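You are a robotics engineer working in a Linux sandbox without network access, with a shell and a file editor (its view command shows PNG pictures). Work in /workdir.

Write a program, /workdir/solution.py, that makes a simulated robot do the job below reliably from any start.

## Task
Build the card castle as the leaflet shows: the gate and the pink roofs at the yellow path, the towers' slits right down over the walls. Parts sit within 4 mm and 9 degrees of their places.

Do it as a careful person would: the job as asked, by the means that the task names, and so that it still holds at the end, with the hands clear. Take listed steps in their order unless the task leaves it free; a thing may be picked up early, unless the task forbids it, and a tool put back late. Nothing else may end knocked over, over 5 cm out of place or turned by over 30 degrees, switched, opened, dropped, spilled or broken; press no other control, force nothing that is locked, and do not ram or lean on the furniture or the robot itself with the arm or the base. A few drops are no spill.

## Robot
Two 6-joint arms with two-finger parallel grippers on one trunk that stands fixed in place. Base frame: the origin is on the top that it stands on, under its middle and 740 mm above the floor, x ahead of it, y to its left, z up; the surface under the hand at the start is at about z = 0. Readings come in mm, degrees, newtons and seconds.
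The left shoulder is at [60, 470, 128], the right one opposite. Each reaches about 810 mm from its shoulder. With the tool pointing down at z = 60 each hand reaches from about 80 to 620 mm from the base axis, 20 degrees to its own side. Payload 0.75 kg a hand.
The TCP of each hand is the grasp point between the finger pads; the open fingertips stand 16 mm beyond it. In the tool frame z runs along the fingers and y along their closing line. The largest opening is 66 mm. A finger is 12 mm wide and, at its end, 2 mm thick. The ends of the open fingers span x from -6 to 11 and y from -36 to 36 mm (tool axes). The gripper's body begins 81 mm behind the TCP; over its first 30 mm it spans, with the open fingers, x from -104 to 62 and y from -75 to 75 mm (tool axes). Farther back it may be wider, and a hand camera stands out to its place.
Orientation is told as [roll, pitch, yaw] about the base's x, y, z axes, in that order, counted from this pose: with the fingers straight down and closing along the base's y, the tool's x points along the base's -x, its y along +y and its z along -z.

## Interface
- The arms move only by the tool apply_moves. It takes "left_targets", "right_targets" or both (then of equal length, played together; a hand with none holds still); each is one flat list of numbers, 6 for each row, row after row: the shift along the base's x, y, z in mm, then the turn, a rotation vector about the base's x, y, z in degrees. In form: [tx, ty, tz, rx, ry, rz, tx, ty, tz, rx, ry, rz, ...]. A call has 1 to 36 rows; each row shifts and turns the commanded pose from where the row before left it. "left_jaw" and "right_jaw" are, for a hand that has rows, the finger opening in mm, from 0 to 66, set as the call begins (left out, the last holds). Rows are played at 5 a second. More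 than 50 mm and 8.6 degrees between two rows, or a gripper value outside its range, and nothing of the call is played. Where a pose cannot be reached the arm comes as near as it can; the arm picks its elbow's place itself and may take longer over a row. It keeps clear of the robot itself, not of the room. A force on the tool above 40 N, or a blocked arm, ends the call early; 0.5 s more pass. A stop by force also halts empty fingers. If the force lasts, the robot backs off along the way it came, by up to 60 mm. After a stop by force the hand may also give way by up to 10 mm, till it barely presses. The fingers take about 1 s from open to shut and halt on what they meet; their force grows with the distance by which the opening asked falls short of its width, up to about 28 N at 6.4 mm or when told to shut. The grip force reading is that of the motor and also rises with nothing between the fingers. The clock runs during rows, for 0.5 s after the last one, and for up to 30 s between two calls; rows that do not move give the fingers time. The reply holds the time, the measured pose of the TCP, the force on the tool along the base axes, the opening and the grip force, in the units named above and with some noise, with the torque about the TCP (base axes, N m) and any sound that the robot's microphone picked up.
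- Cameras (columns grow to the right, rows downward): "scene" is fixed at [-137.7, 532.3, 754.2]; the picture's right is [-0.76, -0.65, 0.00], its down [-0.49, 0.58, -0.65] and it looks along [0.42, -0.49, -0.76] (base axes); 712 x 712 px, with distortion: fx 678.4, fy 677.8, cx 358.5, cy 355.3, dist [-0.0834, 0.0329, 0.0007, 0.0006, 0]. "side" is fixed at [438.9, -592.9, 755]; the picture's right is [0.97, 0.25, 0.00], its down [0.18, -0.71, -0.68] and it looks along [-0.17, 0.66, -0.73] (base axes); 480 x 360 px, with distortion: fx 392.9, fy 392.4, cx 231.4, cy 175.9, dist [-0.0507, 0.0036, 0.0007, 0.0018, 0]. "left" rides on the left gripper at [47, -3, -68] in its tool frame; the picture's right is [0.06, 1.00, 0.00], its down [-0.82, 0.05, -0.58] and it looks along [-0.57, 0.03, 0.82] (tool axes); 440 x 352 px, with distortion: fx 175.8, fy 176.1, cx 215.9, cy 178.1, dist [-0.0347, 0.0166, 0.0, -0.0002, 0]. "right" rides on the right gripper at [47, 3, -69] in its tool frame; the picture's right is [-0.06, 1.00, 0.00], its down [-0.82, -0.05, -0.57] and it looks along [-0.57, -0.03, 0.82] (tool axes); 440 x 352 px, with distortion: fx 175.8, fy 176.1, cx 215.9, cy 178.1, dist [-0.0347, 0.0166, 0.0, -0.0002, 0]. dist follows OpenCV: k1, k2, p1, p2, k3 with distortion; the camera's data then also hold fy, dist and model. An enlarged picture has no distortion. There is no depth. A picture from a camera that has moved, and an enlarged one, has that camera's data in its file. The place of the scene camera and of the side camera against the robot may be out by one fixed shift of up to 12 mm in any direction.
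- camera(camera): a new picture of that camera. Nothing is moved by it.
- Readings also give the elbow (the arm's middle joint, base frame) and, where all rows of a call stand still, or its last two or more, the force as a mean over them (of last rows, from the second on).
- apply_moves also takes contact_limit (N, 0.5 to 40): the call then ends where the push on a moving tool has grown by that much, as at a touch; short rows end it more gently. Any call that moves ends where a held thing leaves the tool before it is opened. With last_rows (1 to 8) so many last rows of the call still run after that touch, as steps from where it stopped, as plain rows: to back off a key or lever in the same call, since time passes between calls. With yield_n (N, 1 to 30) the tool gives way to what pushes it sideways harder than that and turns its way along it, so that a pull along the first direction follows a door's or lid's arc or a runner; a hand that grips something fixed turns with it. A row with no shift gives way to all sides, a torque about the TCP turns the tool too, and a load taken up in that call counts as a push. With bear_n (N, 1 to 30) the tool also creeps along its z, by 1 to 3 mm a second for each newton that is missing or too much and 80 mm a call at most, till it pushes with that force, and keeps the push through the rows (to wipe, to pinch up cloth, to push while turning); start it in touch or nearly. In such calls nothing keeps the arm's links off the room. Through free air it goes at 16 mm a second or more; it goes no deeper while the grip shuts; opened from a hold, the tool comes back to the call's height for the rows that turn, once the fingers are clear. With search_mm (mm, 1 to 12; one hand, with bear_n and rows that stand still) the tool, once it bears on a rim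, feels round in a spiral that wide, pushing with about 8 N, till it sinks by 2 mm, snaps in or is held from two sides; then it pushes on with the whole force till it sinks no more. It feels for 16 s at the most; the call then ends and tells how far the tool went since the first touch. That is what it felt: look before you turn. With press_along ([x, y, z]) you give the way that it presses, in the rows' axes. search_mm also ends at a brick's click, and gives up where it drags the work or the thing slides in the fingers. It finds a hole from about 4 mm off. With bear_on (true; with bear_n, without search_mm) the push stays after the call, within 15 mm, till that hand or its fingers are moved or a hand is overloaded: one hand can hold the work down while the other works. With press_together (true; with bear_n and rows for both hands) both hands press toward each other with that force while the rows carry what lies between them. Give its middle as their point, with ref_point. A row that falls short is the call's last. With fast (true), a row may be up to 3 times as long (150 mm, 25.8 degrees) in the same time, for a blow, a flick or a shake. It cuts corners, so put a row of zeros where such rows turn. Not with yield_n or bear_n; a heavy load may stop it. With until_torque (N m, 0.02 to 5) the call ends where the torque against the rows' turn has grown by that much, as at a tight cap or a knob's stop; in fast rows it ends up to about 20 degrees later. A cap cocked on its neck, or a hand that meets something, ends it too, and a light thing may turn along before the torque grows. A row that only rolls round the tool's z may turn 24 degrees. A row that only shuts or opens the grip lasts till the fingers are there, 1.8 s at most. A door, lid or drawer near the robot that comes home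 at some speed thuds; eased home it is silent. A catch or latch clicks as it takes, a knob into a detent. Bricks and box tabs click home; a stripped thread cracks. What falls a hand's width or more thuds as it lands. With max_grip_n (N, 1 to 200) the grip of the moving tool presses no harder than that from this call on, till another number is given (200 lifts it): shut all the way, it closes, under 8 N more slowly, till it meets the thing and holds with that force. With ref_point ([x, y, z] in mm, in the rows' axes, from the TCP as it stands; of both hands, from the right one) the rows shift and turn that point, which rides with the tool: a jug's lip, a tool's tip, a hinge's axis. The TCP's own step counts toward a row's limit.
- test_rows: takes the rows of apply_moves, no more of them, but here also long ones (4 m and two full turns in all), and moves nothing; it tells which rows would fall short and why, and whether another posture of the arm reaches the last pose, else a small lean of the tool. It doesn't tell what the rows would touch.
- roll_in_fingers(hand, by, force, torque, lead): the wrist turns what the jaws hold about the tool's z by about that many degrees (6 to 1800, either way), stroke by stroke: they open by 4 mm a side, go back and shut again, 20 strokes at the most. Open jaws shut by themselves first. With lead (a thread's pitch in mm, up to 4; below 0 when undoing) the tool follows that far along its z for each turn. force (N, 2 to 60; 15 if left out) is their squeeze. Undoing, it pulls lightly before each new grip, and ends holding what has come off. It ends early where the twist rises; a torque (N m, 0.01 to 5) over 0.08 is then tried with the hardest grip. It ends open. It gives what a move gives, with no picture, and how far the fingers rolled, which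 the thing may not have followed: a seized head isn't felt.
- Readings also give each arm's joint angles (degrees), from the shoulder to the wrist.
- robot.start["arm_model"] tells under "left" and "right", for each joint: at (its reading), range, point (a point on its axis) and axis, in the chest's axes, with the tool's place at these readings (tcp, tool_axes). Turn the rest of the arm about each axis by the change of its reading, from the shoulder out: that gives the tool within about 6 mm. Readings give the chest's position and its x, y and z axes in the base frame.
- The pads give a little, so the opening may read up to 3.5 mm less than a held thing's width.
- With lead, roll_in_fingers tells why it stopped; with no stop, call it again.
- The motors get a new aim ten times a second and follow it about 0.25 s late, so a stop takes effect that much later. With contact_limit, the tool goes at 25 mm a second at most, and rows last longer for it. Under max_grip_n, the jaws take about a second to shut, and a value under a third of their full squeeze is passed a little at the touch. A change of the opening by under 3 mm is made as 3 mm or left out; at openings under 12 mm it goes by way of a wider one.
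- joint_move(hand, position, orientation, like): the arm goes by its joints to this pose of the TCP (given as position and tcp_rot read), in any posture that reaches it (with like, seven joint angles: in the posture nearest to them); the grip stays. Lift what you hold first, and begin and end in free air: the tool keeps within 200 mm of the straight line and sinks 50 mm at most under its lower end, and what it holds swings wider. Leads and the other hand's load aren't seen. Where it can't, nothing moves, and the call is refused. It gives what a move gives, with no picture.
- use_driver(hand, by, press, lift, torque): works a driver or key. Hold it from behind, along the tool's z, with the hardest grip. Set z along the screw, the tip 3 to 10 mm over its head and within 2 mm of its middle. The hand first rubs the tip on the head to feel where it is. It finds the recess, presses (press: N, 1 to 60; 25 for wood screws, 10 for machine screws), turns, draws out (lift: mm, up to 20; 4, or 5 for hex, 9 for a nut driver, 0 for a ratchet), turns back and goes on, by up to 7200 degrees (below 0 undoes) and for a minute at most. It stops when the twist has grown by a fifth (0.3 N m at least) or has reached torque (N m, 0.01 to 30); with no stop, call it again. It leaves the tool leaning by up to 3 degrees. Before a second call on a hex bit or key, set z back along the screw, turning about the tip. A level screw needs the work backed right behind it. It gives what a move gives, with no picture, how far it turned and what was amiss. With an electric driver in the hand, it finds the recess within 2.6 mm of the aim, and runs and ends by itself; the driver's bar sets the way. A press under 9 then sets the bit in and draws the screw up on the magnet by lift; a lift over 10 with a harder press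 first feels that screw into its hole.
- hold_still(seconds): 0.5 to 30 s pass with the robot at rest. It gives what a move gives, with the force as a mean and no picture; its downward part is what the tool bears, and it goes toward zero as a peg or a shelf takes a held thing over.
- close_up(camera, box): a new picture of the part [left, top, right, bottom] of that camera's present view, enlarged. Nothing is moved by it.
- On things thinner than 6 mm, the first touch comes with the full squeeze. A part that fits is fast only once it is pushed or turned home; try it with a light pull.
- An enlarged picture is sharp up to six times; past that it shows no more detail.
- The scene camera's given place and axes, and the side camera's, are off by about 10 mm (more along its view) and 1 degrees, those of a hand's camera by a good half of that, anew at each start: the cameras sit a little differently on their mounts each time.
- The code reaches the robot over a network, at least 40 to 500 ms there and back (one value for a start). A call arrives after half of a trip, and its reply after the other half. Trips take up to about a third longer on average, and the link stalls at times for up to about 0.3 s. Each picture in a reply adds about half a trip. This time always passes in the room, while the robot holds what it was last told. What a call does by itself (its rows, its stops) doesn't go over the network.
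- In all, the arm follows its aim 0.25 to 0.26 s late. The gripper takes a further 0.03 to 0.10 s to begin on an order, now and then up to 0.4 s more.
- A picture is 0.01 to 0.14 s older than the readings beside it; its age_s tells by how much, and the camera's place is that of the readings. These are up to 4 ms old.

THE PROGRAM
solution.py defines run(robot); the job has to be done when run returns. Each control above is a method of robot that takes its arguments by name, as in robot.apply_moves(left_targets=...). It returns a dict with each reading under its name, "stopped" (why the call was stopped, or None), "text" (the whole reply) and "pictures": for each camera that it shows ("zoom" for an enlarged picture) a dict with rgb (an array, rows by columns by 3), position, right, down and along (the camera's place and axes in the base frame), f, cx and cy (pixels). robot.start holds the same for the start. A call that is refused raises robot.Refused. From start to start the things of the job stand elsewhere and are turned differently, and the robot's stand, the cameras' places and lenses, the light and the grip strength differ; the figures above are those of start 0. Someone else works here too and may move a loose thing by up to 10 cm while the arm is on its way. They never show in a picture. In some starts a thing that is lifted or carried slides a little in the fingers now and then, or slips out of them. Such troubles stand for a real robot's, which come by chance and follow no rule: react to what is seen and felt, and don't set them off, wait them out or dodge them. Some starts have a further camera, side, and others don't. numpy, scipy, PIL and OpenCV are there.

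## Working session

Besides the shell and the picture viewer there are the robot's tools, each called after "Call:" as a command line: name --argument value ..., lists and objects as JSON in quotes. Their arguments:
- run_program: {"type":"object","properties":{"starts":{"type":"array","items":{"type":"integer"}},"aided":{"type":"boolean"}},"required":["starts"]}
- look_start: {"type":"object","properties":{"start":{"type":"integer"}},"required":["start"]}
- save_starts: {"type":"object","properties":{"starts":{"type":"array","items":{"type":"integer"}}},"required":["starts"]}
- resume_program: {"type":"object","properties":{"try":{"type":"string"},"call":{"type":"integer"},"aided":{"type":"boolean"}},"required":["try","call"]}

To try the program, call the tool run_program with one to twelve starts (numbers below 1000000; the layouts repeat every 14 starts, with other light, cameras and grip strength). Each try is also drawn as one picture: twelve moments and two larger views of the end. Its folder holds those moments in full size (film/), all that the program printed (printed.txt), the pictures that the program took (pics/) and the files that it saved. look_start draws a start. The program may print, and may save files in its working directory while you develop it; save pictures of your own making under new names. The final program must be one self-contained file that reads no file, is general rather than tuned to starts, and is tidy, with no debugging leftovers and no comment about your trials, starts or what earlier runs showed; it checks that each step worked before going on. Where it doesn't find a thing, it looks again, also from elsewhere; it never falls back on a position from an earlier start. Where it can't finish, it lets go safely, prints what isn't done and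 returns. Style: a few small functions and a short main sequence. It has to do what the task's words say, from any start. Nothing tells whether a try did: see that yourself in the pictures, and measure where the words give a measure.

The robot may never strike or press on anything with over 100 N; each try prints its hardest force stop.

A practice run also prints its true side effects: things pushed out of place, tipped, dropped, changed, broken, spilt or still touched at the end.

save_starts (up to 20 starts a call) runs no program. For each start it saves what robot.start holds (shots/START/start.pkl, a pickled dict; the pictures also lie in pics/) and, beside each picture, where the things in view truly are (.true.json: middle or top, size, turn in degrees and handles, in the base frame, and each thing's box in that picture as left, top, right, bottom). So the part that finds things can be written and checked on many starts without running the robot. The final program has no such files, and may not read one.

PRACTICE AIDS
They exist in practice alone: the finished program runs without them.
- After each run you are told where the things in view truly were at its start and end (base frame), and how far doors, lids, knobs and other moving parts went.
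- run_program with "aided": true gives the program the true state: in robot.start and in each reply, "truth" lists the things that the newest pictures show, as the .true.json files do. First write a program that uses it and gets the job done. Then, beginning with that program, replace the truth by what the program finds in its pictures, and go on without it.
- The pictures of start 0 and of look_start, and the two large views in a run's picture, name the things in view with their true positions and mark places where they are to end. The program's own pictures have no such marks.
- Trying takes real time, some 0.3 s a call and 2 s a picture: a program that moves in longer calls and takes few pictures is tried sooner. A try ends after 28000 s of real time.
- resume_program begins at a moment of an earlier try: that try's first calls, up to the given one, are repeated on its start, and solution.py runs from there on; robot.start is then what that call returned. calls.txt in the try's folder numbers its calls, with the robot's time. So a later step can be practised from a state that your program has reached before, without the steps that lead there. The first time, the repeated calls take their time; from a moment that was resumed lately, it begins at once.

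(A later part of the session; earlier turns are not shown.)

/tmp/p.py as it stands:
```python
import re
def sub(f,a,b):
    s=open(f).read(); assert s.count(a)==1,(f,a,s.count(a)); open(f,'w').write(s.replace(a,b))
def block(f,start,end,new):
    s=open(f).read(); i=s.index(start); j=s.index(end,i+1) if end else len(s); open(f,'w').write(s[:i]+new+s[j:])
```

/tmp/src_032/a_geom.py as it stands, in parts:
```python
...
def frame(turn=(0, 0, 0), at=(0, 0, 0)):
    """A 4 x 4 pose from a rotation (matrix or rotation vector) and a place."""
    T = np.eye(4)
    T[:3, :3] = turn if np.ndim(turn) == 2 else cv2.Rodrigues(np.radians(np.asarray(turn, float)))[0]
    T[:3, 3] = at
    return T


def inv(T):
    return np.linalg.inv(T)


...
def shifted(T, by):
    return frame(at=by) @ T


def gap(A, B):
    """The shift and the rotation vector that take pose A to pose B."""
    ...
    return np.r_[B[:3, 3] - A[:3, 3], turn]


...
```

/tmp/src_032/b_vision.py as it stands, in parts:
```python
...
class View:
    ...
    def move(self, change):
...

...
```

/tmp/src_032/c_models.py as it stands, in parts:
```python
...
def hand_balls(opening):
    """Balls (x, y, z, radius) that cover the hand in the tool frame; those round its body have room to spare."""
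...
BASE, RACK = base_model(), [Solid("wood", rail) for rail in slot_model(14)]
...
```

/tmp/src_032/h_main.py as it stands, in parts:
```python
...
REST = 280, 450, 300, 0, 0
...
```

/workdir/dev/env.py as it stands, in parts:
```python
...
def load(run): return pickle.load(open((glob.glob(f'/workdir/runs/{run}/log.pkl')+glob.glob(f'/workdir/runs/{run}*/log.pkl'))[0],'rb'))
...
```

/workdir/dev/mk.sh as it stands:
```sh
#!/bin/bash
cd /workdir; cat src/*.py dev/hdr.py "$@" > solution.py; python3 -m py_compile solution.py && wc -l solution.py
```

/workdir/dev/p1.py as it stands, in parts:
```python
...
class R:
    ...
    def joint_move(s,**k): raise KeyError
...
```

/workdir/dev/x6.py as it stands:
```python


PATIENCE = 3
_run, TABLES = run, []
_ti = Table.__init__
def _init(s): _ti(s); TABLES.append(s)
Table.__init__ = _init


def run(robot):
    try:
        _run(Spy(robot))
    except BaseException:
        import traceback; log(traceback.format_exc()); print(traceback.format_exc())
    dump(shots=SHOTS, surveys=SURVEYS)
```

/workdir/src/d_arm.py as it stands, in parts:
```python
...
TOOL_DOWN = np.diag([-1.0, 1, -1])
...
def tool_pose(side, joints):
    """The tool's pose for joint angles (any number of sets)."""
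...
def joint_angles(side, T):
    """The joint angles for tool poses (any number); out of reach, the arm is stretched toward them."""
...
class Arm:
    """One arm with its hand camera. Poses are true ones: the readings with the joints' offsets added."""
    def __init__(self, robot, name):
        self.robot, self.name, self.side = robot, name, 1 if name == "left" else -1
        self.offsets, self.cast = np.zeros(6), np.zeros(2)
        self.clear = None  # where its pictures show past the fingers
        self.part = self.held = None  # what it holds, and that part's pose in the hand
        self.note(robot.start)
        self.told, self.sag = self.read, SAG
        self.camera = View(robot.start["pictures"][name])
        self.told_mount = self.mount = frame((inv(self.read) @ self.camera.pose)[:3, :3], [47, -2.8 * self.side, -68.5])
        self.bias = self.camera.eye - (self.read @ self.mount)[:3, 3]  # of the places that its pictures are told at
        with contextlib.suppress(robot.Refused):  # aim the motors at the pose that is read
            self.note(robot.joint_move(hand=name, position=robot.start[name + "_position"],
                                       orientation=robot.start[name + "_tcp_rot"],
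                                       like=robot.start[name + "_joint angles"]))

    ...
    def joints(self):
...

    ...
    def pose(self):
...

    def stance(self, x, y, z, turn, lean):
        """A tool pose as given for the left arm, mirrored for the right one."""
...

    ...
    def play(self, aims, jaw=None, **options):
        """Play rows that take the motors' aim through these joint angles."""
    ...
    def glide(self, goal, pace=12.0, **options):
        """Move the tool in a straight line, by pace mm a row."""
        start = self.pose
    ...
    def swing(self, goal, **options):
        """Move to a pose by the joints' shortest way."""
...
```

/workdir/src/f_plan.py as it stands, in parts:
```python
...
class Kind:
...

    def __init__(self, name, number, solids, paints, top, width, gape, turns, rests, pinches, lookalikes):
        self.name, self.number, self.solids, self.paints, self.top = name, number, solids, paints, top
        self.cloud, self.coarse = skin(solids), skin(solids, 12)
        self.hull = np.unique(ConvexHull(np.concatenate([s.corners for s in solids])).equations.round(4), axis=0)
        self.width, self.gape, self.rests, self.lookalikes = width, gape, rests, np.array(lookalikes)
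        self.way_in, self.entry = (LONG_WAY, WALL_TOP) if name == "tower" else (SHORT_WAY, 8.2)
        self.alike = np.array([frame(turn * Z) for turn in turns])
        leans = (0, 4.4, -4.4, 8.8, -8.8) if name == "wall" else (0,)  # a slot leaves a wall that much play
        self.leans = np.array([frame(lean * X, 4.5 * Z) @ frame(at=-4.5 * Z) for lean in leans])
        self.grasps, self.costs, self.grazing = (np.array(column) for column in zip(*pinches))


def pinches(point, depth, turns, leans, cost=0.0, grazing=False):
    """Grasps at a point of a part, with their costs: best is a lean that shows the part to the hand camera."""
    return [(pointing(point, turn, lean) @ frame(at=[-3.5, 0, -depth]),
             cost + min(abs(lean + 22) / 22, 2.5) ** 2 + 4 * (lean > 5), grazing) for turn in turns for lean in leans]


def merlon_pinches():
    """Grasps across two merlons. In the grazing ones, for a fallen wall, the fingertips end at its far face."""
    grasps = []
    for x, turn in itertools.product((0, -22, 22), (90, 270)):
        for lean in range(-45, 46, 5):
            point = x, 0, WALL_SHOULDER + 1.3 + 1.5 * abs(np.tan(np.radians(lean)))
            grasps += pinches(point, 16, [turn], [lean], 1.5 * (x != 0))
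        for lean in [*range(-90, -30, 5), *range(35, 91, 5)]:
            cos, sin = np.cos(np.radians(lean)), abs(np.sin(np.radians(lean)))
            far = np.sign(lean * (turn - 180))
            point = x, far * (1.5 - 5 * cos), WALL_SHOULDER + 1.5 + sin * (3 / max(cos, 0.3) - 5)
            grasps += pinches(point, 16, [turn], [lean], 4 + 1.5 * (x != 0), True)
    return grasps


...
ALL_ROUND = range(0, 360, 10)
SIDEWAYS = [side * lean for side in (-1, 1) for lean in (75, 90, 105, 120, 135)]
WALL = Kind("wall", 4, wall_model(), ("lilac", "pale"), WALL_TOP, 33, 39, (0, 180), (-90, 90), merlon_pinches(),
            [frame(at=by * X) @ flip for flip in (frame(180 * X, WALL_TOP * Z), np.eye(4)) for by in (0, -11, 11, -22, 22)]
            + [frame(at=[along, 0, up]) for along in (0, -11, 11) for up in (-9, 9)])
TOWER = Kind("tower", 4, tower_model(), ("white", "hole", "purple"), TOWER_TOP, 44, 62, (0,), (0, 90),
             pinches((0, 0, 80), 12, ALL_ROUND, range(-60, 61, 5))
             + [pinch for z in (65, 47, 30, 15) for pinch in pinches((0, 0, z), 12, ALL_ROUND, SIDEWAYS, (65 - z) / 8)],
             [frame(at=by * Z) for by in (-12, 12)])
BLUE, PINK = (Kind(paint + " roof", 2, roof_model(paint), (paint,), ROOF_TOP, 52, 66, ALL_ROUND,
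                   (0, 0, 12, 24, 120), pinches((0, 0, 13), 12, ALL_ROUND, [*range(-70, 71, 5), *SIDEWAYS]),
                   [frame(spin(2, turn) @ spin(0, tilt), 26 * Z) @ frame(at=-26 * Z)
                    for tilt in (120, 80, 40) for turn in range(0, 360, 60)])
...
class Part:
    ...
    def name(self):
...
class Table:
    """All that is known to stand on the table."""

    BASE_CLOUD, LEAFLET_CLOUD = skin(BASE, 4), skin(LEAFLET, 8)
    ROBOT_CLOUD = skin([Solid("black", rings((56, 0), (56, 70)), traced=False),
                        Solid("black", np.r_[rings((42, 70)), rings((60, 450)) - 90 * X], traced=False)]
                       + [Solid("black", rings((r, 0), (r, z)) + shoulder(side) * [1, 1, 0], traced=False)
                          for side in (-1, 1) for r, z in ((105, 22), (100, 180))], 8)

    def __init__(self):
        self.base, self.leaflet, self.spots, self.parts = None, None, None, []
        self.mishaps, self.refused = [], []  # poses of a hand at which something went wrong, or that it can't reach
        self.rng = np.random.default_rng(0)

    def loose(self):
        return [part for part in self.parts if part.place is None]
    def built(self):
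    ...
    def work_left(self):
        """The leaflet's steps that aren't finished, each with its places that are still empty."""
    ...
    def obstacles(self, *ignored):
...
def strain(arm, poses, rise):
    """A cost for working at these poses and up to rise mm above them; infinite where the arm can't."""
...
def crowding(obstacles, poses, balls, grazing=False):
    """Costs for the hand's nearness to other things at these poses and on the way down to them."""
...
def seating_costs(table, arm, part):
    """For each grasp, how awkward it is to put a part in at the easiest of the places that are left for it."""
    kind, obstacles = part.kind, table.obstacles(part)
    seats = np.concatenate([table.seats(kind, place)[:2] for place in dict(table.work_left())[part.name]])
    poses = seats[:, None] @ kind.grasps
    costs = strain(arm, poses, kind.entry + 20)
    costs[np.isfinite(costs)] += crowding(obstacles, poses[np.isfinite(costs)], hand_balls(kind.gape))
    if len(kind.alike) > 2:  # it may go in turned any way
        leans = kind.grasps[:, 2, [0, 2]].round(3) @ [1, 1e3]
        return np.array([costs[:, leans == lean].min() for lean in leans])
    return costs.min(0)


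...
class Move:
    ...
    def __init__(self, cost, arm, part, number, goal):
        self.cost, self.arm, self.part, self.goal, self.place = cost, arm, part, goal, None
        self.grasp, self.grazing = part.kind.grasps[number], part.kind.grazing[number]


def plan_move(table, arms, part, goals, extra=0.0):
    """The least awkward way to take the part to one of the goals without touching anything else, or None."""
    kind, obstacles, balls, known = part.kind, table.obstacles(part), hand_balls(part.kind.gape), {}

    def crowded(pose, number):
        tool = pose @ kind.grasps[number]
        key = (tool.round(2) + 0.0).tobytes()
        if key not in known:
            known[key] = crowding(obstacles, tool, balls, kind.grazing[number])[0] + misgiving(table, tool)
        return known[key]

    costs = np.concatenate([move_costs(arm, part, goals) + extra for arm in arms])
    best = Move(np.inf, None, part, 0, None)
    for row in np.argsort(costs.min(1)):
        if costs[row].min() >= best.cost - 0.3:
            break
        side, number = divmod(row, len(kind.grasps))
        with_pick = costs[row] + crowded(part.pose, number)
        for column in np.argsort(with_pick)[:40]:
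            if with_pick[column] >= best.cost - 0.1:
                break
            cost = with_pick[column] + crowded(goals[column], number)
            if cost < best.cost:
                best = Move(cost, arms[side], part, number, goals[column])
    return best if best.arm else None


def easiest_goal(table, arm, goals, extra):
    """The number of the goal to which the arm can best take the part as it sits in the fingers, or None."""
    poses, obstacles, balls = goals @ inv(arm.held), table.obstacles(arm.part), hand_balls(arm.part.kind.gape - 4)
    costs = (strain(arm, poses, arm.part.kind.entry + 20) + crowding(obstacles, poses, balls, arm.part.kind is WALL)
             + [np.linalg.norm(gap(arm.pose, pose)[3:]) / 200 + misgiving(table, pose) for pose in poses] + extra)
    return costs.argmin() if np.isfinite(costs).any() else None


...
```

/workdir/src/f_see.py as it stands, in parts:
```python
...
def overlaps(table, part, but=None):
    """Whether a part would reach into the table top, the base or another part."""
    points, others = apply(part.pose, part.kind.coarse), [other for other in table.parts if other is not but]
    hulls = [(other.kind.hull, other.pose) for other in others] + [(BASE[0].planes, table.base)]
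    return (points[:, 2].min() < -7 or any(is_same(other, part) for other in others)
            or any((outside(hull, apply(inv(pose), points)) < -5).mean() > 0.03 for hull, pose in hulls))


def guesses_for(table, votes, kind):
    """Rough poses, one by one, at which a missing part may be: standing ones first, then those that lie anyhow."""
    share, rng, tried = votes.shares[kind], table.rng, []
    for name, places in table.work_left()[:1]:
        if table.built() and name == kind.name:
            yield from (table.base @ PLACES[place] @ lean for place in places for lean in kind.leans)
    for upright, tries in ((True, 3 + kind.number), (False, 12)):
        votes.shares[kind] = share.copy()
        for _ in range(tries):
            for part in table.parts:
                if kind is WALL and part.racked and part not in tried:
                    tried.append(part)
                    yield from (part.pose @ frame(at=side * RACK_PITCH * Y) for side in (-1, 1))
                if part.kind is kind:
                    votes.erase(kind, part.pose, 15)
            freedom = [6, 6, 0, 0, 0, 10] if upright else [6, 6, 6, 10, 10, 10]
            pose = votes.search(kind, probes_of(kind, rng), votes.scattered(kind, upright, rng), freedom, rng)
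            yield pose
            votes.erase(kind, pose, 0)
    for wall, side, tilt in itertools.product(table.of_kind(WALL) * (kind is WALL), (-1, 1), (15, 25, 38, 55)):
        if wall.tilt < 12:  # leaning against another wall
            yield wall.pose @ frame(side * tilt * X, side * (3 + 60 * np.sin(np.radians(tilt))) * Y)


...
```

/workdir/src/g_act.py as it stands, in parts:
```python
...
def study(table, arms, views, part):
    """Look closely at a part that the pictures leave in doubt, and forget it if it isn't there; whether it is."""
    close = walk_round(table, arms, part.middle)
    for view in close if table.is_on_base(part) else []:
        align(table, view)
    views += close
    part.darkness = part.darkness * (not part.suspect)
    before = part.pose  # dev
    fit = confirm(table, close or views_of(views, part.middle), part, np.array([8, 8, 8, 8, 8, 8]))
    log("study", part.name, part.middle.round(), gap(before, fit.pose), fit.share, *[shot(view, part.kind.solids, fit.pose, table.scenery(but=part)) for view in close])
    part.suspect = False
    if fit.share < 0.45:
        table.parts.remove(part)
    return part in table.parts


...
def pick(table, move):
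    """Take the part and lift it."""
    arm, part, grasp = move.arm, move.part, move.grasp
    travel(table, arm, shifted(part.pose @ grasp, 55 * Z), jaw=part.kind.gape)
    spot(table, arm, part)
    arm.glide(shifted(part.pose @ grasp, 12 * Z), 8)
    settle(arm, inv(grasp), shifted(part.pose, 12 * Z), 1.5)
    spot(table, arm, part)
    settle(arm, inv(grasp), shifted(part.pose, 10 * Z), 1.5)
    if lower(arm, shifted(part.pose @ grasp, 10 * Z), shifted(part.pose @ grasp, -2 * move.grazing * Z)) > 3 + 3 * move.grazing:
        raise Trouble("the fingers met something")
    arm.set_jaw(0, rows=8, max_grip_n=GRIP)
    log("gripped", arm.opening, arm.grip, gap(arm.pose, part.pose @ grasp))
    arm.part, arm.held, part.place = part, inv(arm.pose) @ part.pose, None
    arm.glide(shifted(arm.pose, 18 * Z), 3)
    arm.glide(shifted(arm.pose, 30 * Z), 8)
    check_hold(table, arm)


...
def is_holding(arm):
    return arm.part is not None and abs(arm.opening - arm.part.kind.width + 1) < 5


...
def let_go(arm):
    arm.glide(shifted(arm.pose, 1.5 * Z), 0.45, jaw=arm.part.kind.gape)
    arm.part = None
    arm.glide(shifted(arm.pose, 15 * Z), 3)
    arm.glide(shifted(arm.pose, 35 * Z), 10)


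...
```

```bash
cd /workdir; sed -E 's/, [0-9]+, [0-9, ]+\(/ (/; s/the arm would meet the robot.s body/BODY/; s/about the base axes//; s/no clear posture reaches the last pose from here/NOPOST/' runs/037_start11/printed.txt | grep -E '^\[0, (0|10|-40),' | awk '$7>0' | cut -c1-170 | head -44
```

```text
[0, 0, 125, 0, 55, 0] 60 [ 213. -206.   56.] 
[0, 0, 125, 0, 55, 0] 68 [ 174. -187.   56.] 
[0, 0, 125, 0, 55, 0] 76 [ 134. -174.   56.] 
[0, 0, 125, 0, 55, 0] 84 [  92. -166.   56.]  row 21, 22 (row 21: BODY; short by 16.0 mm and 3.0 degrees; NOPOST; it does with the tool turned by [2.0, 15.0, 0.0] degrees
[0, 0, 125, 0, 55, 0] 92 [  49. -165.   56.]  row 19 (row 19: BODY; short by 4.0 mm and 1.0 degrees; NOPOST; it does with the tool turned by [-1.0, 30.0, 0.0] degrees )
[0, 0, 125, 0, 55, 0] 100 [   7. -169.   56.]  row 18 (row 18: BODY; short by 11.0 mm and 2.0 degrees; NOPOST)
[0, 0, 125, 0, 55, 0] 108 [ -34. -180.   56.]  row 17 (row 17: BODY; short by 15.0 mm and 3.0 degrees; NOPOST)
[0, 0, 125, 0, 55, 0] 116 [ -74. -196.   56.]  row 16 (row 16: BODY; short by 15.0 mm and 3.0 degrees; NOPOST)
[0, 0, 125, 0, 55, 0] 124 [-111. -217.   56.]  row 15 (row 15: BODY; short by 10.0 mm and 2.0 degrees; NOPOST)
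[0, 0, 125, 0, 55, 0] 132 [-144. -243.   56.]  row 15 (row 15: BODY; short by 36.0 mm and 7.0 degrees; NOPOST)
[0, 0, 125, 0, 55, 0] 140 [-174. -274.   56.]  row 14 (row 14: BODY; short by 25.0 mm and 5.0 degrees; NOPOST)
[0, 0, 125, 0, 55, 0] 148 [-199. -308.   56.]  row 13 (row 13: BODY; short by 8.0 mm and 1.0 degrees; NOPOST)
[0, 0, 125, 0, 55, 0] 156 [-219. -346.   56.]  row 13 (row 13: BODY; short by 29.0 mm and 5.0 degrees; NOPOST)
[0, 0, 125, 0, 55, 0] 164 [-234. -386.   56.]  row 12 (row 12: BODY; short by 6.0 mm and 1.0 degrees; NOPOST)
[0, 10, 115, 0, 70, 0] 60 [ 212. -206.   48.] 
[0, 10, 115, 0, 70, 0] 68 [ 174. -187.   48.] 
[0, 10, 115, 0, 70, 0] 76 [ 134. -174.   48.] 
[0, 10, 115, 0, 70, 0] 84 [  92. -167.   48.]  row 21, 22 (row 21: BODY; short by 16.0 mm and 3.0 degrees; NOPOST; it does with the tool turned by [2.0, 14.0, -4.0] degre
[0, 10, 115, 0, 70, 0] 92 [  49. -165.   48.]  row 19 (row 19: BODY; short by 3.0 mm and 1.0 degrees; NOPOST; it does with the tool turned by [-1.0, 29.0, -8.0] degrees )
[0, 10, 115, 0, 70, 0] 100 [   7. -170.   48.]  row 18 (row 18: BODY; short by 11.0 mm and 2.0 degrees; NOPOST)
[0, 10, 115, 0, 70, 0] 108 [ -34. -180.   48.]  row 17 (row 17: BODY; short by 15.0 mm and 3.0 degrees; NOPOST)
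[0, 10, 115, 0, 70, 0] 116 [ -74. -196.   48.]  row 16 (row 16: BODY; short by 15.0 mm and 3.0 degrees; NOPOST)
[0, 10, 115, 0, 70, 0] 124 [-110. -217.   48.]  row 15 (row 15: BODY; short by 10.0 mm and 2.0 degrees; NOPOST)
[0, 10, 115, 0, 70, 0] 132 [-144. -243.   48.]  row 15 (row 15: BODY; short by 36.0 mm and 7.0 degrees; NOPOST)
[0, 10, 115, 0, 70, 0] 140 [-174. -274.   48.]  row 14 (row 14: BODY; short by 25.0 mm and 5.0 degrees; NOPOST)
[0, 10, 115, 0, 70, 0] 148 [-199. -308.   48.]  row 13 (row 13: BODY; short by 8.0 mm and 1.0 degrees; NOPOST)
[0, 10, 115, 0, 70, 0] 156 [-218. -346.   48.]  row 13 (row 13: BODY; short by 29.0 mm and 5.0 degrees; NOPOST)
[0, 10, 115, 0, 70, 0] 164 [-233. -386.   48.]  row 12 (row 12: BODY; short by 6.0 mm and 1.0 degrees; NOPOST)
[0, -40, 140, 0, 80, 0] 60 [ 134. -342.  144.] 
[0, -40, 140, 0, 80, 0] 68 [ 116. -333.  144.] 
[0, -40, 140, 0, 80, 0] 76 [  96. -326.  144.] 
[0, -40, 140, 0, 80, 0] 84 [  75. -323.  144.]  row 21, 22 (row 21: BODY; short by 8.0 mm and 3.0 degrees; NOPOST; it does with the tool turned by [-9.0, 12.0, 0.0] degre
[0, -40, 140, 0, 80, 0] 92 [  55. -322.  144.]  row 20 (row 20: BODY; short by 15.0 mm and 5.0 degrees; NOPOST; it does with the tool turned by [-1.0, 15.0, 0.0] degrees 
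[0, -40, 140, 0, 80, 0] 100 [  34. -324.  144.]  row 18 (row 18: BODY; short by 6.0 mm and 2.0 degrees; NOPOST; it does with the tool turned by [-5.0, 30.0, 0.0] degrees 
[0, -40, 140, 0, 80, 0] 108 [  14. -329.  144.]  row 17 (row 17: BODY; short by 7.0 mm and 3.0 degrees; NOPOST; it does with the tool turned by [-9.0, 29.0, 0.0] degrees 
[0, -40, 140, 0, 80, 0] 116 [  -5. -337.  144.]  row 16 (row 16: BODY; short by 8.0 mm and 3.0 degrees; NOPOST; it does with the tool turned by [10.0, 28.0, 0.0] degrees 
[0, -40, 140, 0, 80, 0] 124 [ -23. -347.  144.]  row 15 (row 15: BODY; short by 5.0 mm and 2.0 degrees; NOPOST)
[0, -40, 140, 0, 80, 0] 132 [ -39. -360.  144.]  row 15 (row 15: BODY; short by 19.0 mm and 7.0 degrees; NOPOST)
[0, -40, 140, 0, 80, 0] 140 [ -54. -375.  144.]  row 14 (row 14: BODY; short by 12.0 mm and 5.0 degrees; NOPOST)
[0, -40, 140, 0, 80, 0] 148 [ -66. -391.  144.]  row 13 (row 13: BODY; short by 4.0 mm and 1.0 degrees; NOPOST)
[0, -40, 140, 0, 80, 0] 156 [ -75. -410.  144.]  row 13 (row 13: BODY; short by 15.0 mm and 5.0 degrees; NOPOST)
[0, -40, 140, 0, 80, 0] 164 [ -83. -429.  144.]  row 13 (row 13: BODY; short by 26.0 mm and 10.0 degrees; NOPOST)
```

```bash
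cd /workdir; cat > dev/x12.py <<'E'


def _probe(robot):
    arms = [Arm(robot, name) for name in ("left", "right")]
    for arm in arms:
        x, y, z = arm.pose[:3, 3]
        arm.glide(shifted(arm.pose, [min(x, 330) - x, 0, max(0, 280 - z) * (abs(y) > 200)]), 40)
        arm.swing(arm.stance(*REST), jaw=66)
    arm = arms[1]
    q = np.array([70, -25, 112, 0, 93, 0.])
    arm.play([q]); print(arm.joints.round(1), arm.pose[:3, 3].round())
    for w in range(74, 131, 2):
        q[0] = w
        step = gap(arm.told, tool_pose(-1, q))
        print(w, robot.test_rows(right_targets=step.tolist())["text"][28:200])
    for w in (90, 100, 112):
        q[0] = w
        T = tool_pose(-1, q)
        try:
            r = robot.joint_move(hand="right", position=T[:3, 3].tolist(), orientation=Rotation.from_matrix(T[:3, :3] @ TOOL_DOWN).as_euler("xyz", degrees=True).tolist())
            print(w, r["right_joint angles"], r["stopped"])
        except robot.Refused as e:
            print(w, "refused", e)


_run = _probe
E
dev/mk.sh dev/x6.py dev/x12.py
```

```text
1937 solution.py
```

Call:
run_program --starts '[11]' --aided true

```text
start 11: the program ran to its end; ended at 10 s after 39 calls; force stops 0; side effects: none; picture: runs/038_start11/film.png
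truly, at the start (base frame, mm): castle base middle [173.0, -42.0, 10.0], turned 85.0 degrees; gate wall middle [38.0, 201.0, 38.0], turned -90.0 degrees; slit tower middle [190.0, 285.0, 54.0], turned 29.0 degrees; pink tower roof middle [7.0, -256.0, 39.0], turned -172.0 degrees; castle wall middle [83.0, 202.0, 38.0], turned -90.0 degrees; slit tower middle [204.0, 160.0, 54.0], turned 110.0 degrees; pink tower roof middle [104.0, -298.0, 39.0], turned 89.0 degrees; castle wall middle [128.0, 202.0, 38.0], turned -90.0 degrees; slit tower middle [212.0, -204.0, 54.0], turned -147.0 degrees; blue tower roof middle [2.0, -330.0, 39.0], turned 5.0 degrees; castle wall middle [-7.0, 201.0, 38.0], turned -90.0 degrees; slit tower middle [168.0, -290.0, 54.0], turned -5.0 degrees; blue tower roof middle [105.0, -212.0, 39.0], turned 89.0 degrees; coin chute middle [330.0, -695.0, 46.0], turned -180.0 degrees; tower board middle [104.0, -255.0, 3.0], turned -91.0 degrees; wall board middle [108.0, 202.0, 10.0], turned -90.0 degrees
truly, at the end (base frame, mm): castle base middle [173.0, -42.0, 10.0], turned 85.0 degrees; gate wall middle [38.0, 201.0, 38.0], turned -90.0 degrees; slit tower middle [190.0, 285.0, 54.0], turned 29.0 degrees; pink tower roof middle [7.0, -256.0, 39.0], turned -172.0 degrees; castle wall middle [83.0, 202.0, 38.0], turned -90.0 degrees; slit tower middle [204.0, 160.0, 54.0], turned 110.0 degrees; pink tower roof middle [104.0, -298.0, 39.0], turned 89.0 degrees; castle wall middle [128.0, 202.0, 38.0], turned -90.0 degrees; slit tower middle [212.0, -204.0, 54.0], turned -147.0 degrees; blue tower roof middle [2.0, -330.0, 39.0], turned 5.0 degrees; castle wall middle [-7.0, 201.0, 38.0], turned -90.0 degrees; slit tower middle [168.0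, -290.0, 54.0], turned -5.0 degrees; blue tower roof middle [105.0, -212.0, 39.0], turned 89.0 degrees; tower board middle [104.0, -255.0, 3.0], turned -91.0 degrees; castle leaflet middle [422.0, -80.0, 133.0], turned -86.0 degrees; wall board middle [108.0, 202.0, 10.0], turned -90.0 degrees
 from here; it does with the tool turned by [-4
100  row 1 (row 1: the arm would meet the robot's body; short by 90.0 mm and 23.0 degrees; no clear posture reaches the last pose from here; it does with the tool turned by [-5
102  row 1 (row 1: the arm would meet the robot's body; short by 99.0 mm and 25.0 degrees; no clear posture reaches the last pose from here)
104  row 1 (row 1: the arm would meet the robot's body; short by 106.0 mm and 28.0 degrees; no clear posture reaches the last pose from here)
106  row 1 (row 1: the arm would meet the robot's body; short by 113.0 mm and 30.0 degrees; no clear posture reaches the last pose from here)
108  row 1 (row 1: the arm would meet the robot's body; short by 120.0 mm and 31.0 degrees; no clear posture reaches the last pose from here)
110  row 1 (row 1: the arm would meet the robot's body; short by 128.0 mm and 33.0 degrees; no clear posture reaches the last pose from here)
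112  row 1 (row 1: the arm would meet the robot's body; short by 135.0 mm and 35.0 degrees; no clear posture reaches the last pose from here)
114  row 1 (row 1: the arm would meet the robot's body; short by 142.0 mm and 37.0 degrees; no clear posture reaches the last pose from here)
116  row 1 (row 1: the arm would meet the robot's body; short by 150.0 mm and 39.0 degrees; no clear posture reaches the last pose from here)
118  row 1 (row 1: the arm would meet the robot's body; short by 158.0 mm and 41.0 degrees; no clear posture reaches the last pose from here)
120  row 1 (row 1: the arm would meet the robot's body; short by 164.0 mm and 43.0 degrees; no clear posture reaches the last pose from here)
122  row 1 (row 1: the arm would meet the robot's body; short by 170.0 mm and 44.0 degrees; no clear posture reaches the last pose from here)
124  row 1 (row 1: the arm would meet the robot's body; short by 177.0 mm and 47.0 degrees; no clear posture reaches the last pose from here)
126  row 1 (row 1: the arm would meet the robot's body; short by 185.0 mm and 49.0 degrees; no clear posture reaches the last pose from here)
128  row 1 (row 1: the arm would meet the robot's body; short by 191.0 mm and 50.0 degrees; no clear posture reaches the last pose from here)
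130  row 1 (row 1: the arm would meet the robot's body; short by 198.0 mm and 52.0 degrees; no clear posture reaches the last pose from here)
90 refused it found no way there; nothing moved
100 refused it found no way there; nothing moved
112 refused it found no way there; nothing moved
```

```bash
cd /workdir; sed -E 's/the arm would meet the robot.s body/BODY/; s/about the base axes//; s/no clear posture reaches the last pose from here/NOPOST/' runs/038_start11/printed.txt | cut -c1-200 | awk 'NR<10 || NR%3==0 || NR>29'
```

```text
[ 69.6 -24.5 112.2   0.1  93.1   0. ] [ 139. -257.  238.]
74 
76 
78  row 1 (row 1: BODY; short by 5.0 mm and 1.0 degrees; NOPOST; it does with the tool turned by [-8.0
80  row 1 (row 1: BODY; short by 13.0 mm and 3.0 degrees; NOPOST; it does with the tool turned by [-9.
82  row 1 (row 1: BODY; short by 20.0 mm and 5.0 degrees; NOPOST; it does with the tool turned by [-9.
84  row 1 (row 1: BODY; short by 28.0 mm and 7.0 degrees; NOPOST; it does with the tool turned by [-9.
86  row 1 (row 1: BODY; short by 37.0 mm and 9.0 degrees; NOPOST; it does with the tool turned by [1.0
88  row 1 (row 1: BODY; short by 44.0 mm and 11.0 degrees; NOPOST; it does with the tool turned by [1.
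94  row 1 (row 1: BODY; short by 68.0 mm and 17.0 degrees; NOPOST; it does with the tool turned by [-2
100  row 1 (row 1: BODY; short by 90.0 mm and 23.0 degrees; NOPOST; it does with the tool turned by [-5
106  row 1 (row 1: BODY; short by 113.0 mm and 30.0 degrees; NOPOST)
112  row 1 (row 1: BODY; short by 135.0 mm and 35.0 degrees; NOPOST)
118  row 1 (row 1: BODY; short by 158.0 mm and 41.0 degrees; NOPOST)
124  row 1 (row 1: BODY; short by 177.0 mm and 47.0 degrees; NOPOST)
130  row 1 (row 1: BODY; short by 198.0 mm and 52.0 degrees; NOPOST)
90 refused it found no way there; nothing moved
100 refused it found no way there; nothing moved
112 refused it found no way there; nothing moved
```

```bash
cd /workdir; cat > /tmp/q4.py <<'E'
exec(open('/workdir/dev/env.py').read())
import re,collections
from scipy.optimize import minimize
O=pickle.load(open('runs/035_start11/probe.pkl','rb')); M=pickle.load(open('runs/035_start11/more.pkl','rb'))
D=[(o[0],o[1],o[2],66) for o in M]
for o in O:
    if o[1][0]>76: continue
    rows=[int(x) for x in re.findall(r'\d+',o[3].split('(')[0])] if not o[2] else []
    for r,h in zip(range(11,16),(70,50,30,10,-2)):
        if not rows or r<=rows[0]: 
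            T=shifted(o[0],h*Z); D.append((T,joint_angles(-1,T),r not in rows,o[4]))
T=np.array([d[0] for d in D]); Q=np.array([d[1] for d in D]); ok=np.array([d[2] for d in D]); J=np.array([d[3] for d in D])
B=np.array([hand_balls(j) for j in J]); C=np.einsum('nij,nkj->nki',T[:,:3,:3],B[...,:3])+T[:,None,:3,3]-[60,-470,0]
rad=np.hypot(C[...,0],C[...,1]); z=C[...,2]; az=np.arctan2(C[...,1],C[...,0])
fing=np.arange(B.shape[1])>=B.shape[1]-54
print(len(D),ok.sum())
def room(p):
    R1,z1,R2,z2,d,ax,ay=p
    def cyl(R,zt):
        a,b=rad-R,z-zt
        return np.where((a>0)&(b>0),np.hypot(a,b),np.maximum(a,b))
    r=np.minimum(cyl(R1+ax*np.cos(az)+ay*np.sin(az),z1),cyl(R2,z2))-B[...,3]+d*~fing
    return r.min(1)
def loss(p): 
    r=room(p); return np.log1p(np.exp(-np.where(ok,r,-r)/1.5)).clip(0,4).sum()
for p0 in ([110,75,70,160,10,0,0],[115,70,75,130,20,0,0]):
    res=minimize(loss,p0,method='Powell',options=dict(maxfev=1500)); p=res.x; r=room(p)
    print(p,res.fun,'false ok',((r>0)&~ok).sum(),'false no',((r<0)&ok).sum())
for i in np.flatnonzero((r>2)&~ok)[:25]: print('F+',T[i,:3,3].round(),Q[i].round(),J[i],round(r[i]))
for i in np.flatnonzero((r<-3)&ok)[:25]: print('F-',T[i,:3,3].round(),Q[i].round(),J[i],round(r[i]))
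E
OMP_NUM_THREADS=1 python3 /tmp/q4.py | cut -c1-200
```

```text
1505 719
[114.15  88.34  45.04 158.23  10.    -2.25  -2.69] 212.9889361969751 false ok 44 false no 45
[113.97  88.23  70.25 129.16  18.61  -2.32  -2.37] 211.19511804655914 false ok 51 false no 44
F+ [ 189. -350.   65.] [ 13. -28. 154.  32.  58.  71.] 66 3
F+ [ 194. -398.   64.] [ 58.  -1. 140. -23.  82. 159.] 66 2
F+ [ 183. -402.   92.] [ 20. -54. 157.   7.  61. 154.] 66 16
F+ [ 205. -357.   27.] [  10.  -13.  152.   33.   53. -129.] 66 9
F+ [ 215. -391.   24.] [ 34. -18. 152.  -9.  48. 115.] 66 4
F+ [ 230. -438.   38.] [ 40. -14. 151. -30.  59. 133.] 66 3
F+ [ 202. -412.   58.] [ 22. -31. 153.   0.  58. 145.] 66 3
F+ [ 243. -450.   27.] [-44.  19. 145.  46.  78.  13.] 66 11
F+ [ 151. -383.   81.] [ 44.   8. 132.   0.  98.   0.] 66 2
F+ [   9. -324.   58.] [  72.   10.  138.   28.   88. -164.] 66 2
F+ [   8. -332.  100.] [  48.  -37.  160.   42.   81. -128.] 40 3
F+ [  12. -334.   95.] [ 46. -35. 160.  41.  80.  49.] 40 3
F- [ 111. -347.  101.] [  47.  -16.  139.   13.   88. -160.] 66 -3
F- [ 177. -413.   25.] [ 26. -28. 159.   0.  51.   3.] 66 -5
F- [ 235. -446.   70.] [ -44.  -37.  167.   53.   60. -118.] 66 -8
F- [ 229. -406.   57.] [ 51. -33. 160. -37.  50.  95.] 66 -4
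F- [ 212. -443.   80.] [ 52. -47. 162. -35.  63.  93.] 66 -5
F- [ 120. -363.   19.] [ 65. -12. 151.  -3.  61.  -6.] 66 -5
F- [   4. -332.   81.] [ 74. -54. 163.  31.  61. -79.] 66 -3
```

```bash
cd /workdir; cp -r src /tmp/src_034; cat > /tmp/e.py <<'E'
exec(open('/tmp/p.py').read())
f='src/f_plan.py'
sub(f,'''    def __init__(self, name, number, solids, paints, top, width, gape, turns, rests, pinches, lookalikes):''','''    def __init__(self, name, number, solids, paints, top, spare, turns, rests, pinches, lookalikes):''')
sub(f,'''        self.width, self.gape, self.rests, self.lookalikes = width, gape, rests, np.array(lookalikes)
''','''        self.rests, self.lookalikes = rests, np.array(lookalikes)
''')
sub(f,'''        self.grasps, self.costs, self.grazing = (np.array(column) for column in zip(*pinches))
''','''        self.grasps, self.widths, self.costs, self.grazing = (np.array(column) for column in zip(*pinches))
        self.spare = spare  # by how much the open fingers are wider than what they take
''')
sub(f,'''def pinches(point, depth, turns, leans, cost=0.0, grazing=False):''','''def pinches(point, width, depth, turns, leans, cost=0.0, grazing=False):''')
sub(f,'''frame(at=[-3.5, 0, -depth]),
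''','''frame(at=[-3.5, 0, -depth]), width,
''')
sub(f,'pinches(point, 16, [turn], [lean], 1.5 * (x != 0))','pinches(point, 33, 16, [turn], [lean], 1.5 * (x != 0))')
sub(f,'pinches(point, 16, [turn], [lean], 4 +','pinches(point, 33, 16, [turn], [lean], 4 +')
sub(f,'WALL_TOP, 33, 39, (0, 180)','WALL_TOP, 6, (0, 180)')
sub(f,'TOWER_TOP, 44, 62, (0,)','TOWER_TOP, 18, (0,)')
sub(f,'pinches((0, 0, 80), 12,','pinches((0, 0, 80), 44, 12,')
sub(f,'pinches((0, 0, z), 12,','pinches((0, 0, z), 44, 12,')
sub(f,'''ROOF_TOP, 52, 66, ALL_ROUND,
                   (0, 0, 12, 24, 120), pinches((0, 0, 13), 12, ALL_ROUND, [*range(-70, 71, 5), *SIDEWAYS]),
''','''ROOF_TOP, 14, ALL_ROUND, (0, 0, 12, 24, 120),
                   pinches((0, 0, 13), 52, 12, ALL_ROUND, [*range(-70, 71, 5), *SIDEWAYS])
                   + pinches((0, 0, 46), 29, 12, ALL_ROUND, range(-60, 1, 5), 6),
''')
sub(f,'for r, z in ((105, 22), (100, 180))], 8)','for r, z in ((112, 88), (65, 180))], 8)')
sub(f,'''    costs[np.isfinite(costs)] += crowding(obstacles, poses[np.isfinite(costs)], hand_balls(kind.gape))
''','''    balls = hand_balls(kind.widths.max() + kind.spare)
    costs[np.isfinite(costs)] += crowding(obstacles, poses[np.isfinite(costs)], balls)
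''')
sub(f,'''        self.grasp, self.grazing = part.kind.grasps[number], part.kind.grazing[number]
''','''        kind = part.kind
        self.grasp, self.width, self.grazing = kind.grasps[number], kind.widths[number], kind.grazing[number]
''')
sub(f,'''    kind, obstacles, balls, known = part.kind, table.obstacles(part), hand_balls(part.kind.gape), {}

    def crowded(pose, number):
        tool = pose @ kind.grasps[number]
''','''    kind, obstacles, known = part.kind, table.obstacles(part), {}
    hands = {width: hand_balls(width + kind.spare) for width in set(kind.widths)}

    def crowded(pose, number):
        tool, balls = pose @ kind.grasps[number], hands[kind.widths[number]]
''')
sub(f,'''    poses, obstacles, balls = goals @ inv(arm.held), table.obstacles(arm.part), hand_balls(arm.part.kind.gape - 4)
    costs = (strain(arm, poses, arm.part.kind.entry + 20) + crowding(obstacles, poses, balls, arm.part.kind is WALL)
''','''    kind, poses, obstacles = arm.part.kind, goals @ inv(arm.held), table.obstacles(arm.part)
    costs = (strain(arm, poses, kind.entry + 20)
             + crowding(obstacles, poses, hand_balls(arm.width + kind.spare - 4), kind is WALL)
''')
f='src/d_arm.py'
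sub(f,'''        self.part = self.held = None  # what it holds, and that part's pose in the hand
''','''        self.part = self.held = self.width = None  # what it holds, with its pose in the hand and its width there
''')
f='src/g_act.py'
sub(f,'jaw=part.kind.gape)\n    spot','jaw=move.width + part.kind.spare)\n    spot')
sub(f,'''    arm.part, arm.held, part.place = part, inv(arm.pose) @ part.pose, None
''','''    arm.part, arm.held, arm.width, part.place = part, inv(arm.pose) @ part.pose, move.width, None
''')
sub(f,'abs(arm.opening - arm.part.kind.width + 1) < 5','abs(arm.opening - arm.width + 1) < 5')
sub(f,'jaw=arm.part.kind.gape)','jaw=arm.width + arm.part.kind.spare)')
sub(f,'''    if fit.share < 0.45:
        table.parts.remove(part)
    return part in table.parts''','''    if fit.share < 0.45 or overlaps(table, part, but=part):
        table.parts.remove(part)
    return part in table.parts''')
f='src/f_see.py'
sub(f,'''    for name, places in table.work_left()[:1]:
        if table.built() and name == kind.name:
''','''    for name, places in table.work_left()[:1]:
        if table.spots is not None and name.replace("gate", "wall") == kind.name:
''')
E
python3 /tmp/e.py; grep -n "gape\|\.width" src/*.py dev/p2.py dev/hdr.py dev/x7.py; cat dev/p2.py
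```

```text
src/d_arm.py:70:        self.part = self.held = self.width = None  # what it holds, with its pose in the hand and its width there
src/f_plan.py:17:        self.grasps, self.widths, self.costs, self.grazing = (np.array(column) for column in zip(*pinches))
src/f_plan.py:204:    balls = hand_balls(kind.widths.max() + kind.spare)
src/f_plan.py:233:        self.grasp, self.width, self.grazing = kind.grasps[number], kind.widths[number], kind.grazing[number]
src/f_plan.py:239:    hands = {width: hand_balls(width + kind.spare) for width in set(kind.widths)}
src/f_plan.py:242:        tool, balls = pose @ kind.grasps[number], hands[kind.widths[number]]
src/f_plan.py:268:             + crowding(obstacles, poses, hand_balls(arm.width + kind.spare - 4), kind is WALL)
src/g_act.py:168:    travel(table, arm, shifted(part.pose @ grasp, 55 * Z), jaw=move.width + part.kind.spare)
src/g_act.py:178:    arm.part, arm.held, arm.width, part.place = part, inv(arm.pose) @ part.pose, move.width, None
src/g_act.py:192:    return arm.part is not None and abs(arm.opening - arm.width + 1) < 5
src/g_act.py:284:    arm.glide(shifted(arm.pose, 1.5 * Z), 0.45, jaw=arm.width + arm.part.kind.spare)
exec(open('/workdir/dev/p1.py').read().split("def one(s)")[0].replace("exec(open('/workdir/dev/d2.py').read().split(\"def one\")[0])","exec(open('/workdir/dev/d2.py').read().split('def '+'one')[0])"))
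def setup(s):
    tb=Table(); arms=[Arm(R(0),n) for n in('left','right')]
    f=f'/tmp/setup_{s}.pkl'
    if not os.path.exists(f):
        _,V,tb.base,T=survey(f'017_start{s}'); clear(_,V)
        vo=getvotes(s,V); tb.leaflet=find_leaflet(V,vo,tb.rng)
        tb.parts=[Part({k.name:k for k in KINDS}[n],p) for n,p in pickle.load(open(f'/tmp/tb_{s}.pkl','rb'))]
        W=tb.of_kind(WALL); max(W,key=lambda w:door_darkness(tb,V,w)).gate=True
        vo=Votes(V,tb.parts)
        pickle.dump((tb.base,tb.leaflet,[(p.kind.name,p.pose,p.gate) for p in tb.parts],vo.flat_spots()),open(f,'wb'))
    tb.base,tb.leaflet,P,flat=pickle.load(open(f,'rb')); tb.parts=[]
    for n,p,g in P:
        q=Part({k.name:k for k in KINDS}[n],p); q.gate=g; tb.parts.append(q)
    class V: 
        def flat_spots(s): return flat
    tb.spots=resting_spots(tb,arms,flat); tb.flat=flat
    return tb,arms
def picture(tb,name='/tmp/a.png',extra=()):
    im=np.full((800,1100,3),255,np.uint8)
    def px(P): return np.c_[550-P[:,1],620-P[:,0]].round().astype(int)
    def dots(P,c,r=1):
        for u in px(np.asarray(P)): cv2.circle(im,tuple(map(int,u)),r,c,-1)
    dots(tb.flat,(200,200,200)); dots(tb.spots,(0,180,0)); dots(tb.obstacles().data[::3],(0,0,0),0)
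    for P,c in extra: dots(P,c,3)
    cv2.imwrite(name,im)
def plan(s):
    tb,arms=setup(s); out=[]; t0=time.time()
    while tb.work_left() and len(out)<22:
        m=next(filter(None,possible_moves(tb,arms)),None)
        if m is None: out.append('NONE'); break
        lean=np.degrees(np.arctan2(m.grasp[2,0],-m.grasp[2,2]))
        out.append(f"{m.part.name[0]}{m.place if m.place is not None else '[t%.0f>%.0f,%.0f,t%.0f,h%.0f]'%(m.part.tilt,*m.goal[:2,3],angle(m.goal[:3,2],Z),heading(m.goal[:3,2]))}{m.arm.name[0]}{m.cost:.0f}/{lean:.0f}"+'G'*int(m.grazing)+'L'*int(m.part.tilt>30))
        m.part.pose,m.part.place=m.goal,m.place; m.part.moves+=m.place is None
    return f"{s} {len(tb.spots)} "+' '.join(out)+f" {time.time()-t0:.0f}s"
if __name__=='__main__':
    with Pool(2) as P: print(*P.map(plan,eval(sys.argv[1]),1),sep='\n')
```

```bash
cd /workdir; cat > /tmp/e.py <<'E'
exec(open('/tmp/p.py').read())
f='src/f_see.py'
sub(f,'''    hulls = [(other.kind.hull, other.pose) for other in others] + [(BASE[0].planes, table.base)]
''','''    hulls = [(other.kind.hull, other.pose, 11 if other.kind is TOWER else 5) for other in others]  # towers are hollow
    hulls.append((BASE[0].planes, table.base, 5))
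''')
sub(f,'''< -5).mean() > 0.03 for hull, pose in hulls))''','''< -deep).mean() > 0.03 for hull, pose, deep in hulls))''')
E
python3 /tmp/e.py; OMP_NUM_THREADS=1 timeout 550 python3 dev/p2.py "[11,13,12,3]" 2>&1 | grep -v costs | cut -c1-260
```

```text
multiprocessing.pool.RemoteTraceback: 
"""
Traceback (most recent call last):
  File "/workdir/dev/p2.py", line 28, in plan
    tb,arms=setup(s); out=[]; t0=time.time()
            ~~~~~^^^
  File "/workdir/dev/p2.py", line 6, in setup
    _,V,tb.base,T=survey(f'017_start{s}'); clear(_,V)
                  ~~~~~~^^^^^^^^^^^^^^^^^
  File "<string>", line 9, in survey
  File "<string>", line 8, in load
IndexError: list index out of range
"""

The above exception was the direct cause of the following exception:

Traceback (most recent call last):
  File "/workdir/dev/p2.py", line 37, in <module>
    with Pool(2) as P: print(*P.map(plan,eval(sys.argv[1]),1),sep='\n')
                              ~~~~~^^^^^^^^^^^^^^^^^^^^^^^^^^
IndexError: list index out of range
```

```bash
cd /workdir; ls /tmp/setup_* /tmp/tb_* | tr '\n' ' '; ls -d runs/01[5-9]* | tr '\n' ' '; ls runs | wc -l; df -h /workdir /tmp | cat
```

```text
/tmp/setup_0.pkl /tmp/setup_1.pkl /tmp/setup_10.pkl /tmp/setup_11.pkl /tmp/setup_12.pkl /tmp/setup_13.pkl /tmp/setup_2.pkl /tmp/setup_20.pkl /tmp/setup_4.pkl /tmp/setup_5.pkl /tmp/setup_7.pkl /tmp/setup_8.pkl /tmp/tb_0.pkl /tmp/tb_1.pkl /tmp/tb_10.pkl /tmp/tb_11.pkl /tmp/tb_12.pkl /tmp/tb_13.pkl /tmp/tb_2.pkl /tmp/tb_20.pkl /tmp/tb_4.pkl /tmp/tb_5.pkl /tmp/tb_7.pkl /tmp/tb_8.pkl runs/015_start6 runs/015_start9 runs/016_start6 runs/016_start9 runs/017_start0 runs/017_start1 runs/017_start10 runs/017_start11 runs/017_start12 runs/017_start13 runs/017_start2 runs/017_start20 runs/017_start4 runs/017_start5 runs/017_start7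 runs/017_start8 runs/018_start13 runs/018_start6 runs/019_start13 runs/019_start6 103
Filesystem      Size  Used Avail Use% Mounted on
/dev/vda        252G   13G   69G  16% /
/dev/vda        252G   13G   69G  16% /
```

```bash
cd /workdir; OMP_NUM_THREADS=1 timeout 570 python3 dev/p2.py "[11,13,12,20]" 2>&1 | grep -v costs | cut -c1-300
```

```text
11 1575 g0l7/-25 w1l1/-25 w2l2/-35 w3l7/-45 t5l0/-20 t4r0/-20 t7r2/-30 t6l2/-25 b11r1/-35 b10r12/-40 p8r0/-20 p9r1/-45 2s
13 3333 g0l2/-40 w3l1/-35 w2l2/-10 w1l4/-45 t6r0/-20 t7l0/-20 t5r0/-35 t[t90>318,426,t0,h0]l9/-75L t4l1/-35 b10r0/-20 b11r4/-45 p9r0/-35 p8r2/-45 14s
12 2094 t[t75>336,420,t0,h0]l1/-25L g0l2/-40 w2l0/-25 w3l1/-35 w1l5/-40 t7l0/-20 t6l0/-30 t5r2/-40L t[t90>204,222,t0,h0]l11/-75L t4l1/-35 b10r0/-25 b11r3/-40 p9r1/-40 p8r8/-50 30s
20 2367 g0l1/-40 w2l1/-5 w3l1/-30 w1l4/-40 t7l0/-20 t6r0/-20 t4l1/-35 t5r2/-35 b10r0/-20 b11r6/-40 p9r1/-40 p8r4/-45 2s
```

```bash
cd /workdir; dev/mk.sh dev/x6.py; grep -n -B12 -A6 "TROUBLE" runs/034_start5/log.txt | cut -c1-170
```

```text
1918 solution.py
408-  873 refit tower [ 1.63 -1.5   2.17  1.17 -0.39 -0.52] 0.55 [93] #278
409-  873   insert 44 [ 0.5   1.82 -1.66 -1.09  0.38  0.37] 0
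410-  876 base [0. 0. 0. 0. 0. 0.] 0.0 0 #279
411-  877 refit tower [ 0.82 -1.13 -0.02 -1.31 -0.61 -0.26] 0.7 [118] #280
412-  877   insert 40 [ 0.4   2.2  -0.86  1.29  0.63  0.1 ] 3
413-  880 base [0. 0. 0. 0. 0. 0.] 0.0 0 #281
414-  882 refit tower [ 2.04 -0.46  0.81  1.13 -0.89 -0.24] 0.49 [80] #282
415-  882   insert 35 [ 1.79 -1.95 -4.67 -0.55 -0.26  0.22] 7
416-  887 refit tower [ 1.77 -1.2   0.19 -3.   -2.14 -1.47] 0.88 [135] #283
417-  887 slits 94.79 83.3 0 1 0
418-  887 refit tower [ 0.21 -0.3  -0.06 -0.34 -0.26 -0.05] 0.88 [136] #284
419-  896 base [0. 0. 0. 0. 0. 0.] 0.0 0 #285
420:  896 !! TROUBLE the castle isn't where it was 465
421-  934 refit tower [-0.08 -0.11  0.01 -0.51  0.03 -0.18] 0.95 [144] #286
422-  934 slits 104.82 93.38 0 1 0
423-  935 refit tower [ 0.01 -0.04 -0.   -0.05 -0.01 -0.02] 0.93 [141] #287
424-  943 base [ 0.6  -1.67  0.41  0.    0.07 -0.11] 0.84 278 #288
425-  944 base [-0.01 -0.   -0.01  0.01  0.   -0.02] 0.86 280 #289
426-  944 base [ 1.88  0.09  1.75  0.4  -0.04  0.11] 0.76 226 #290
```

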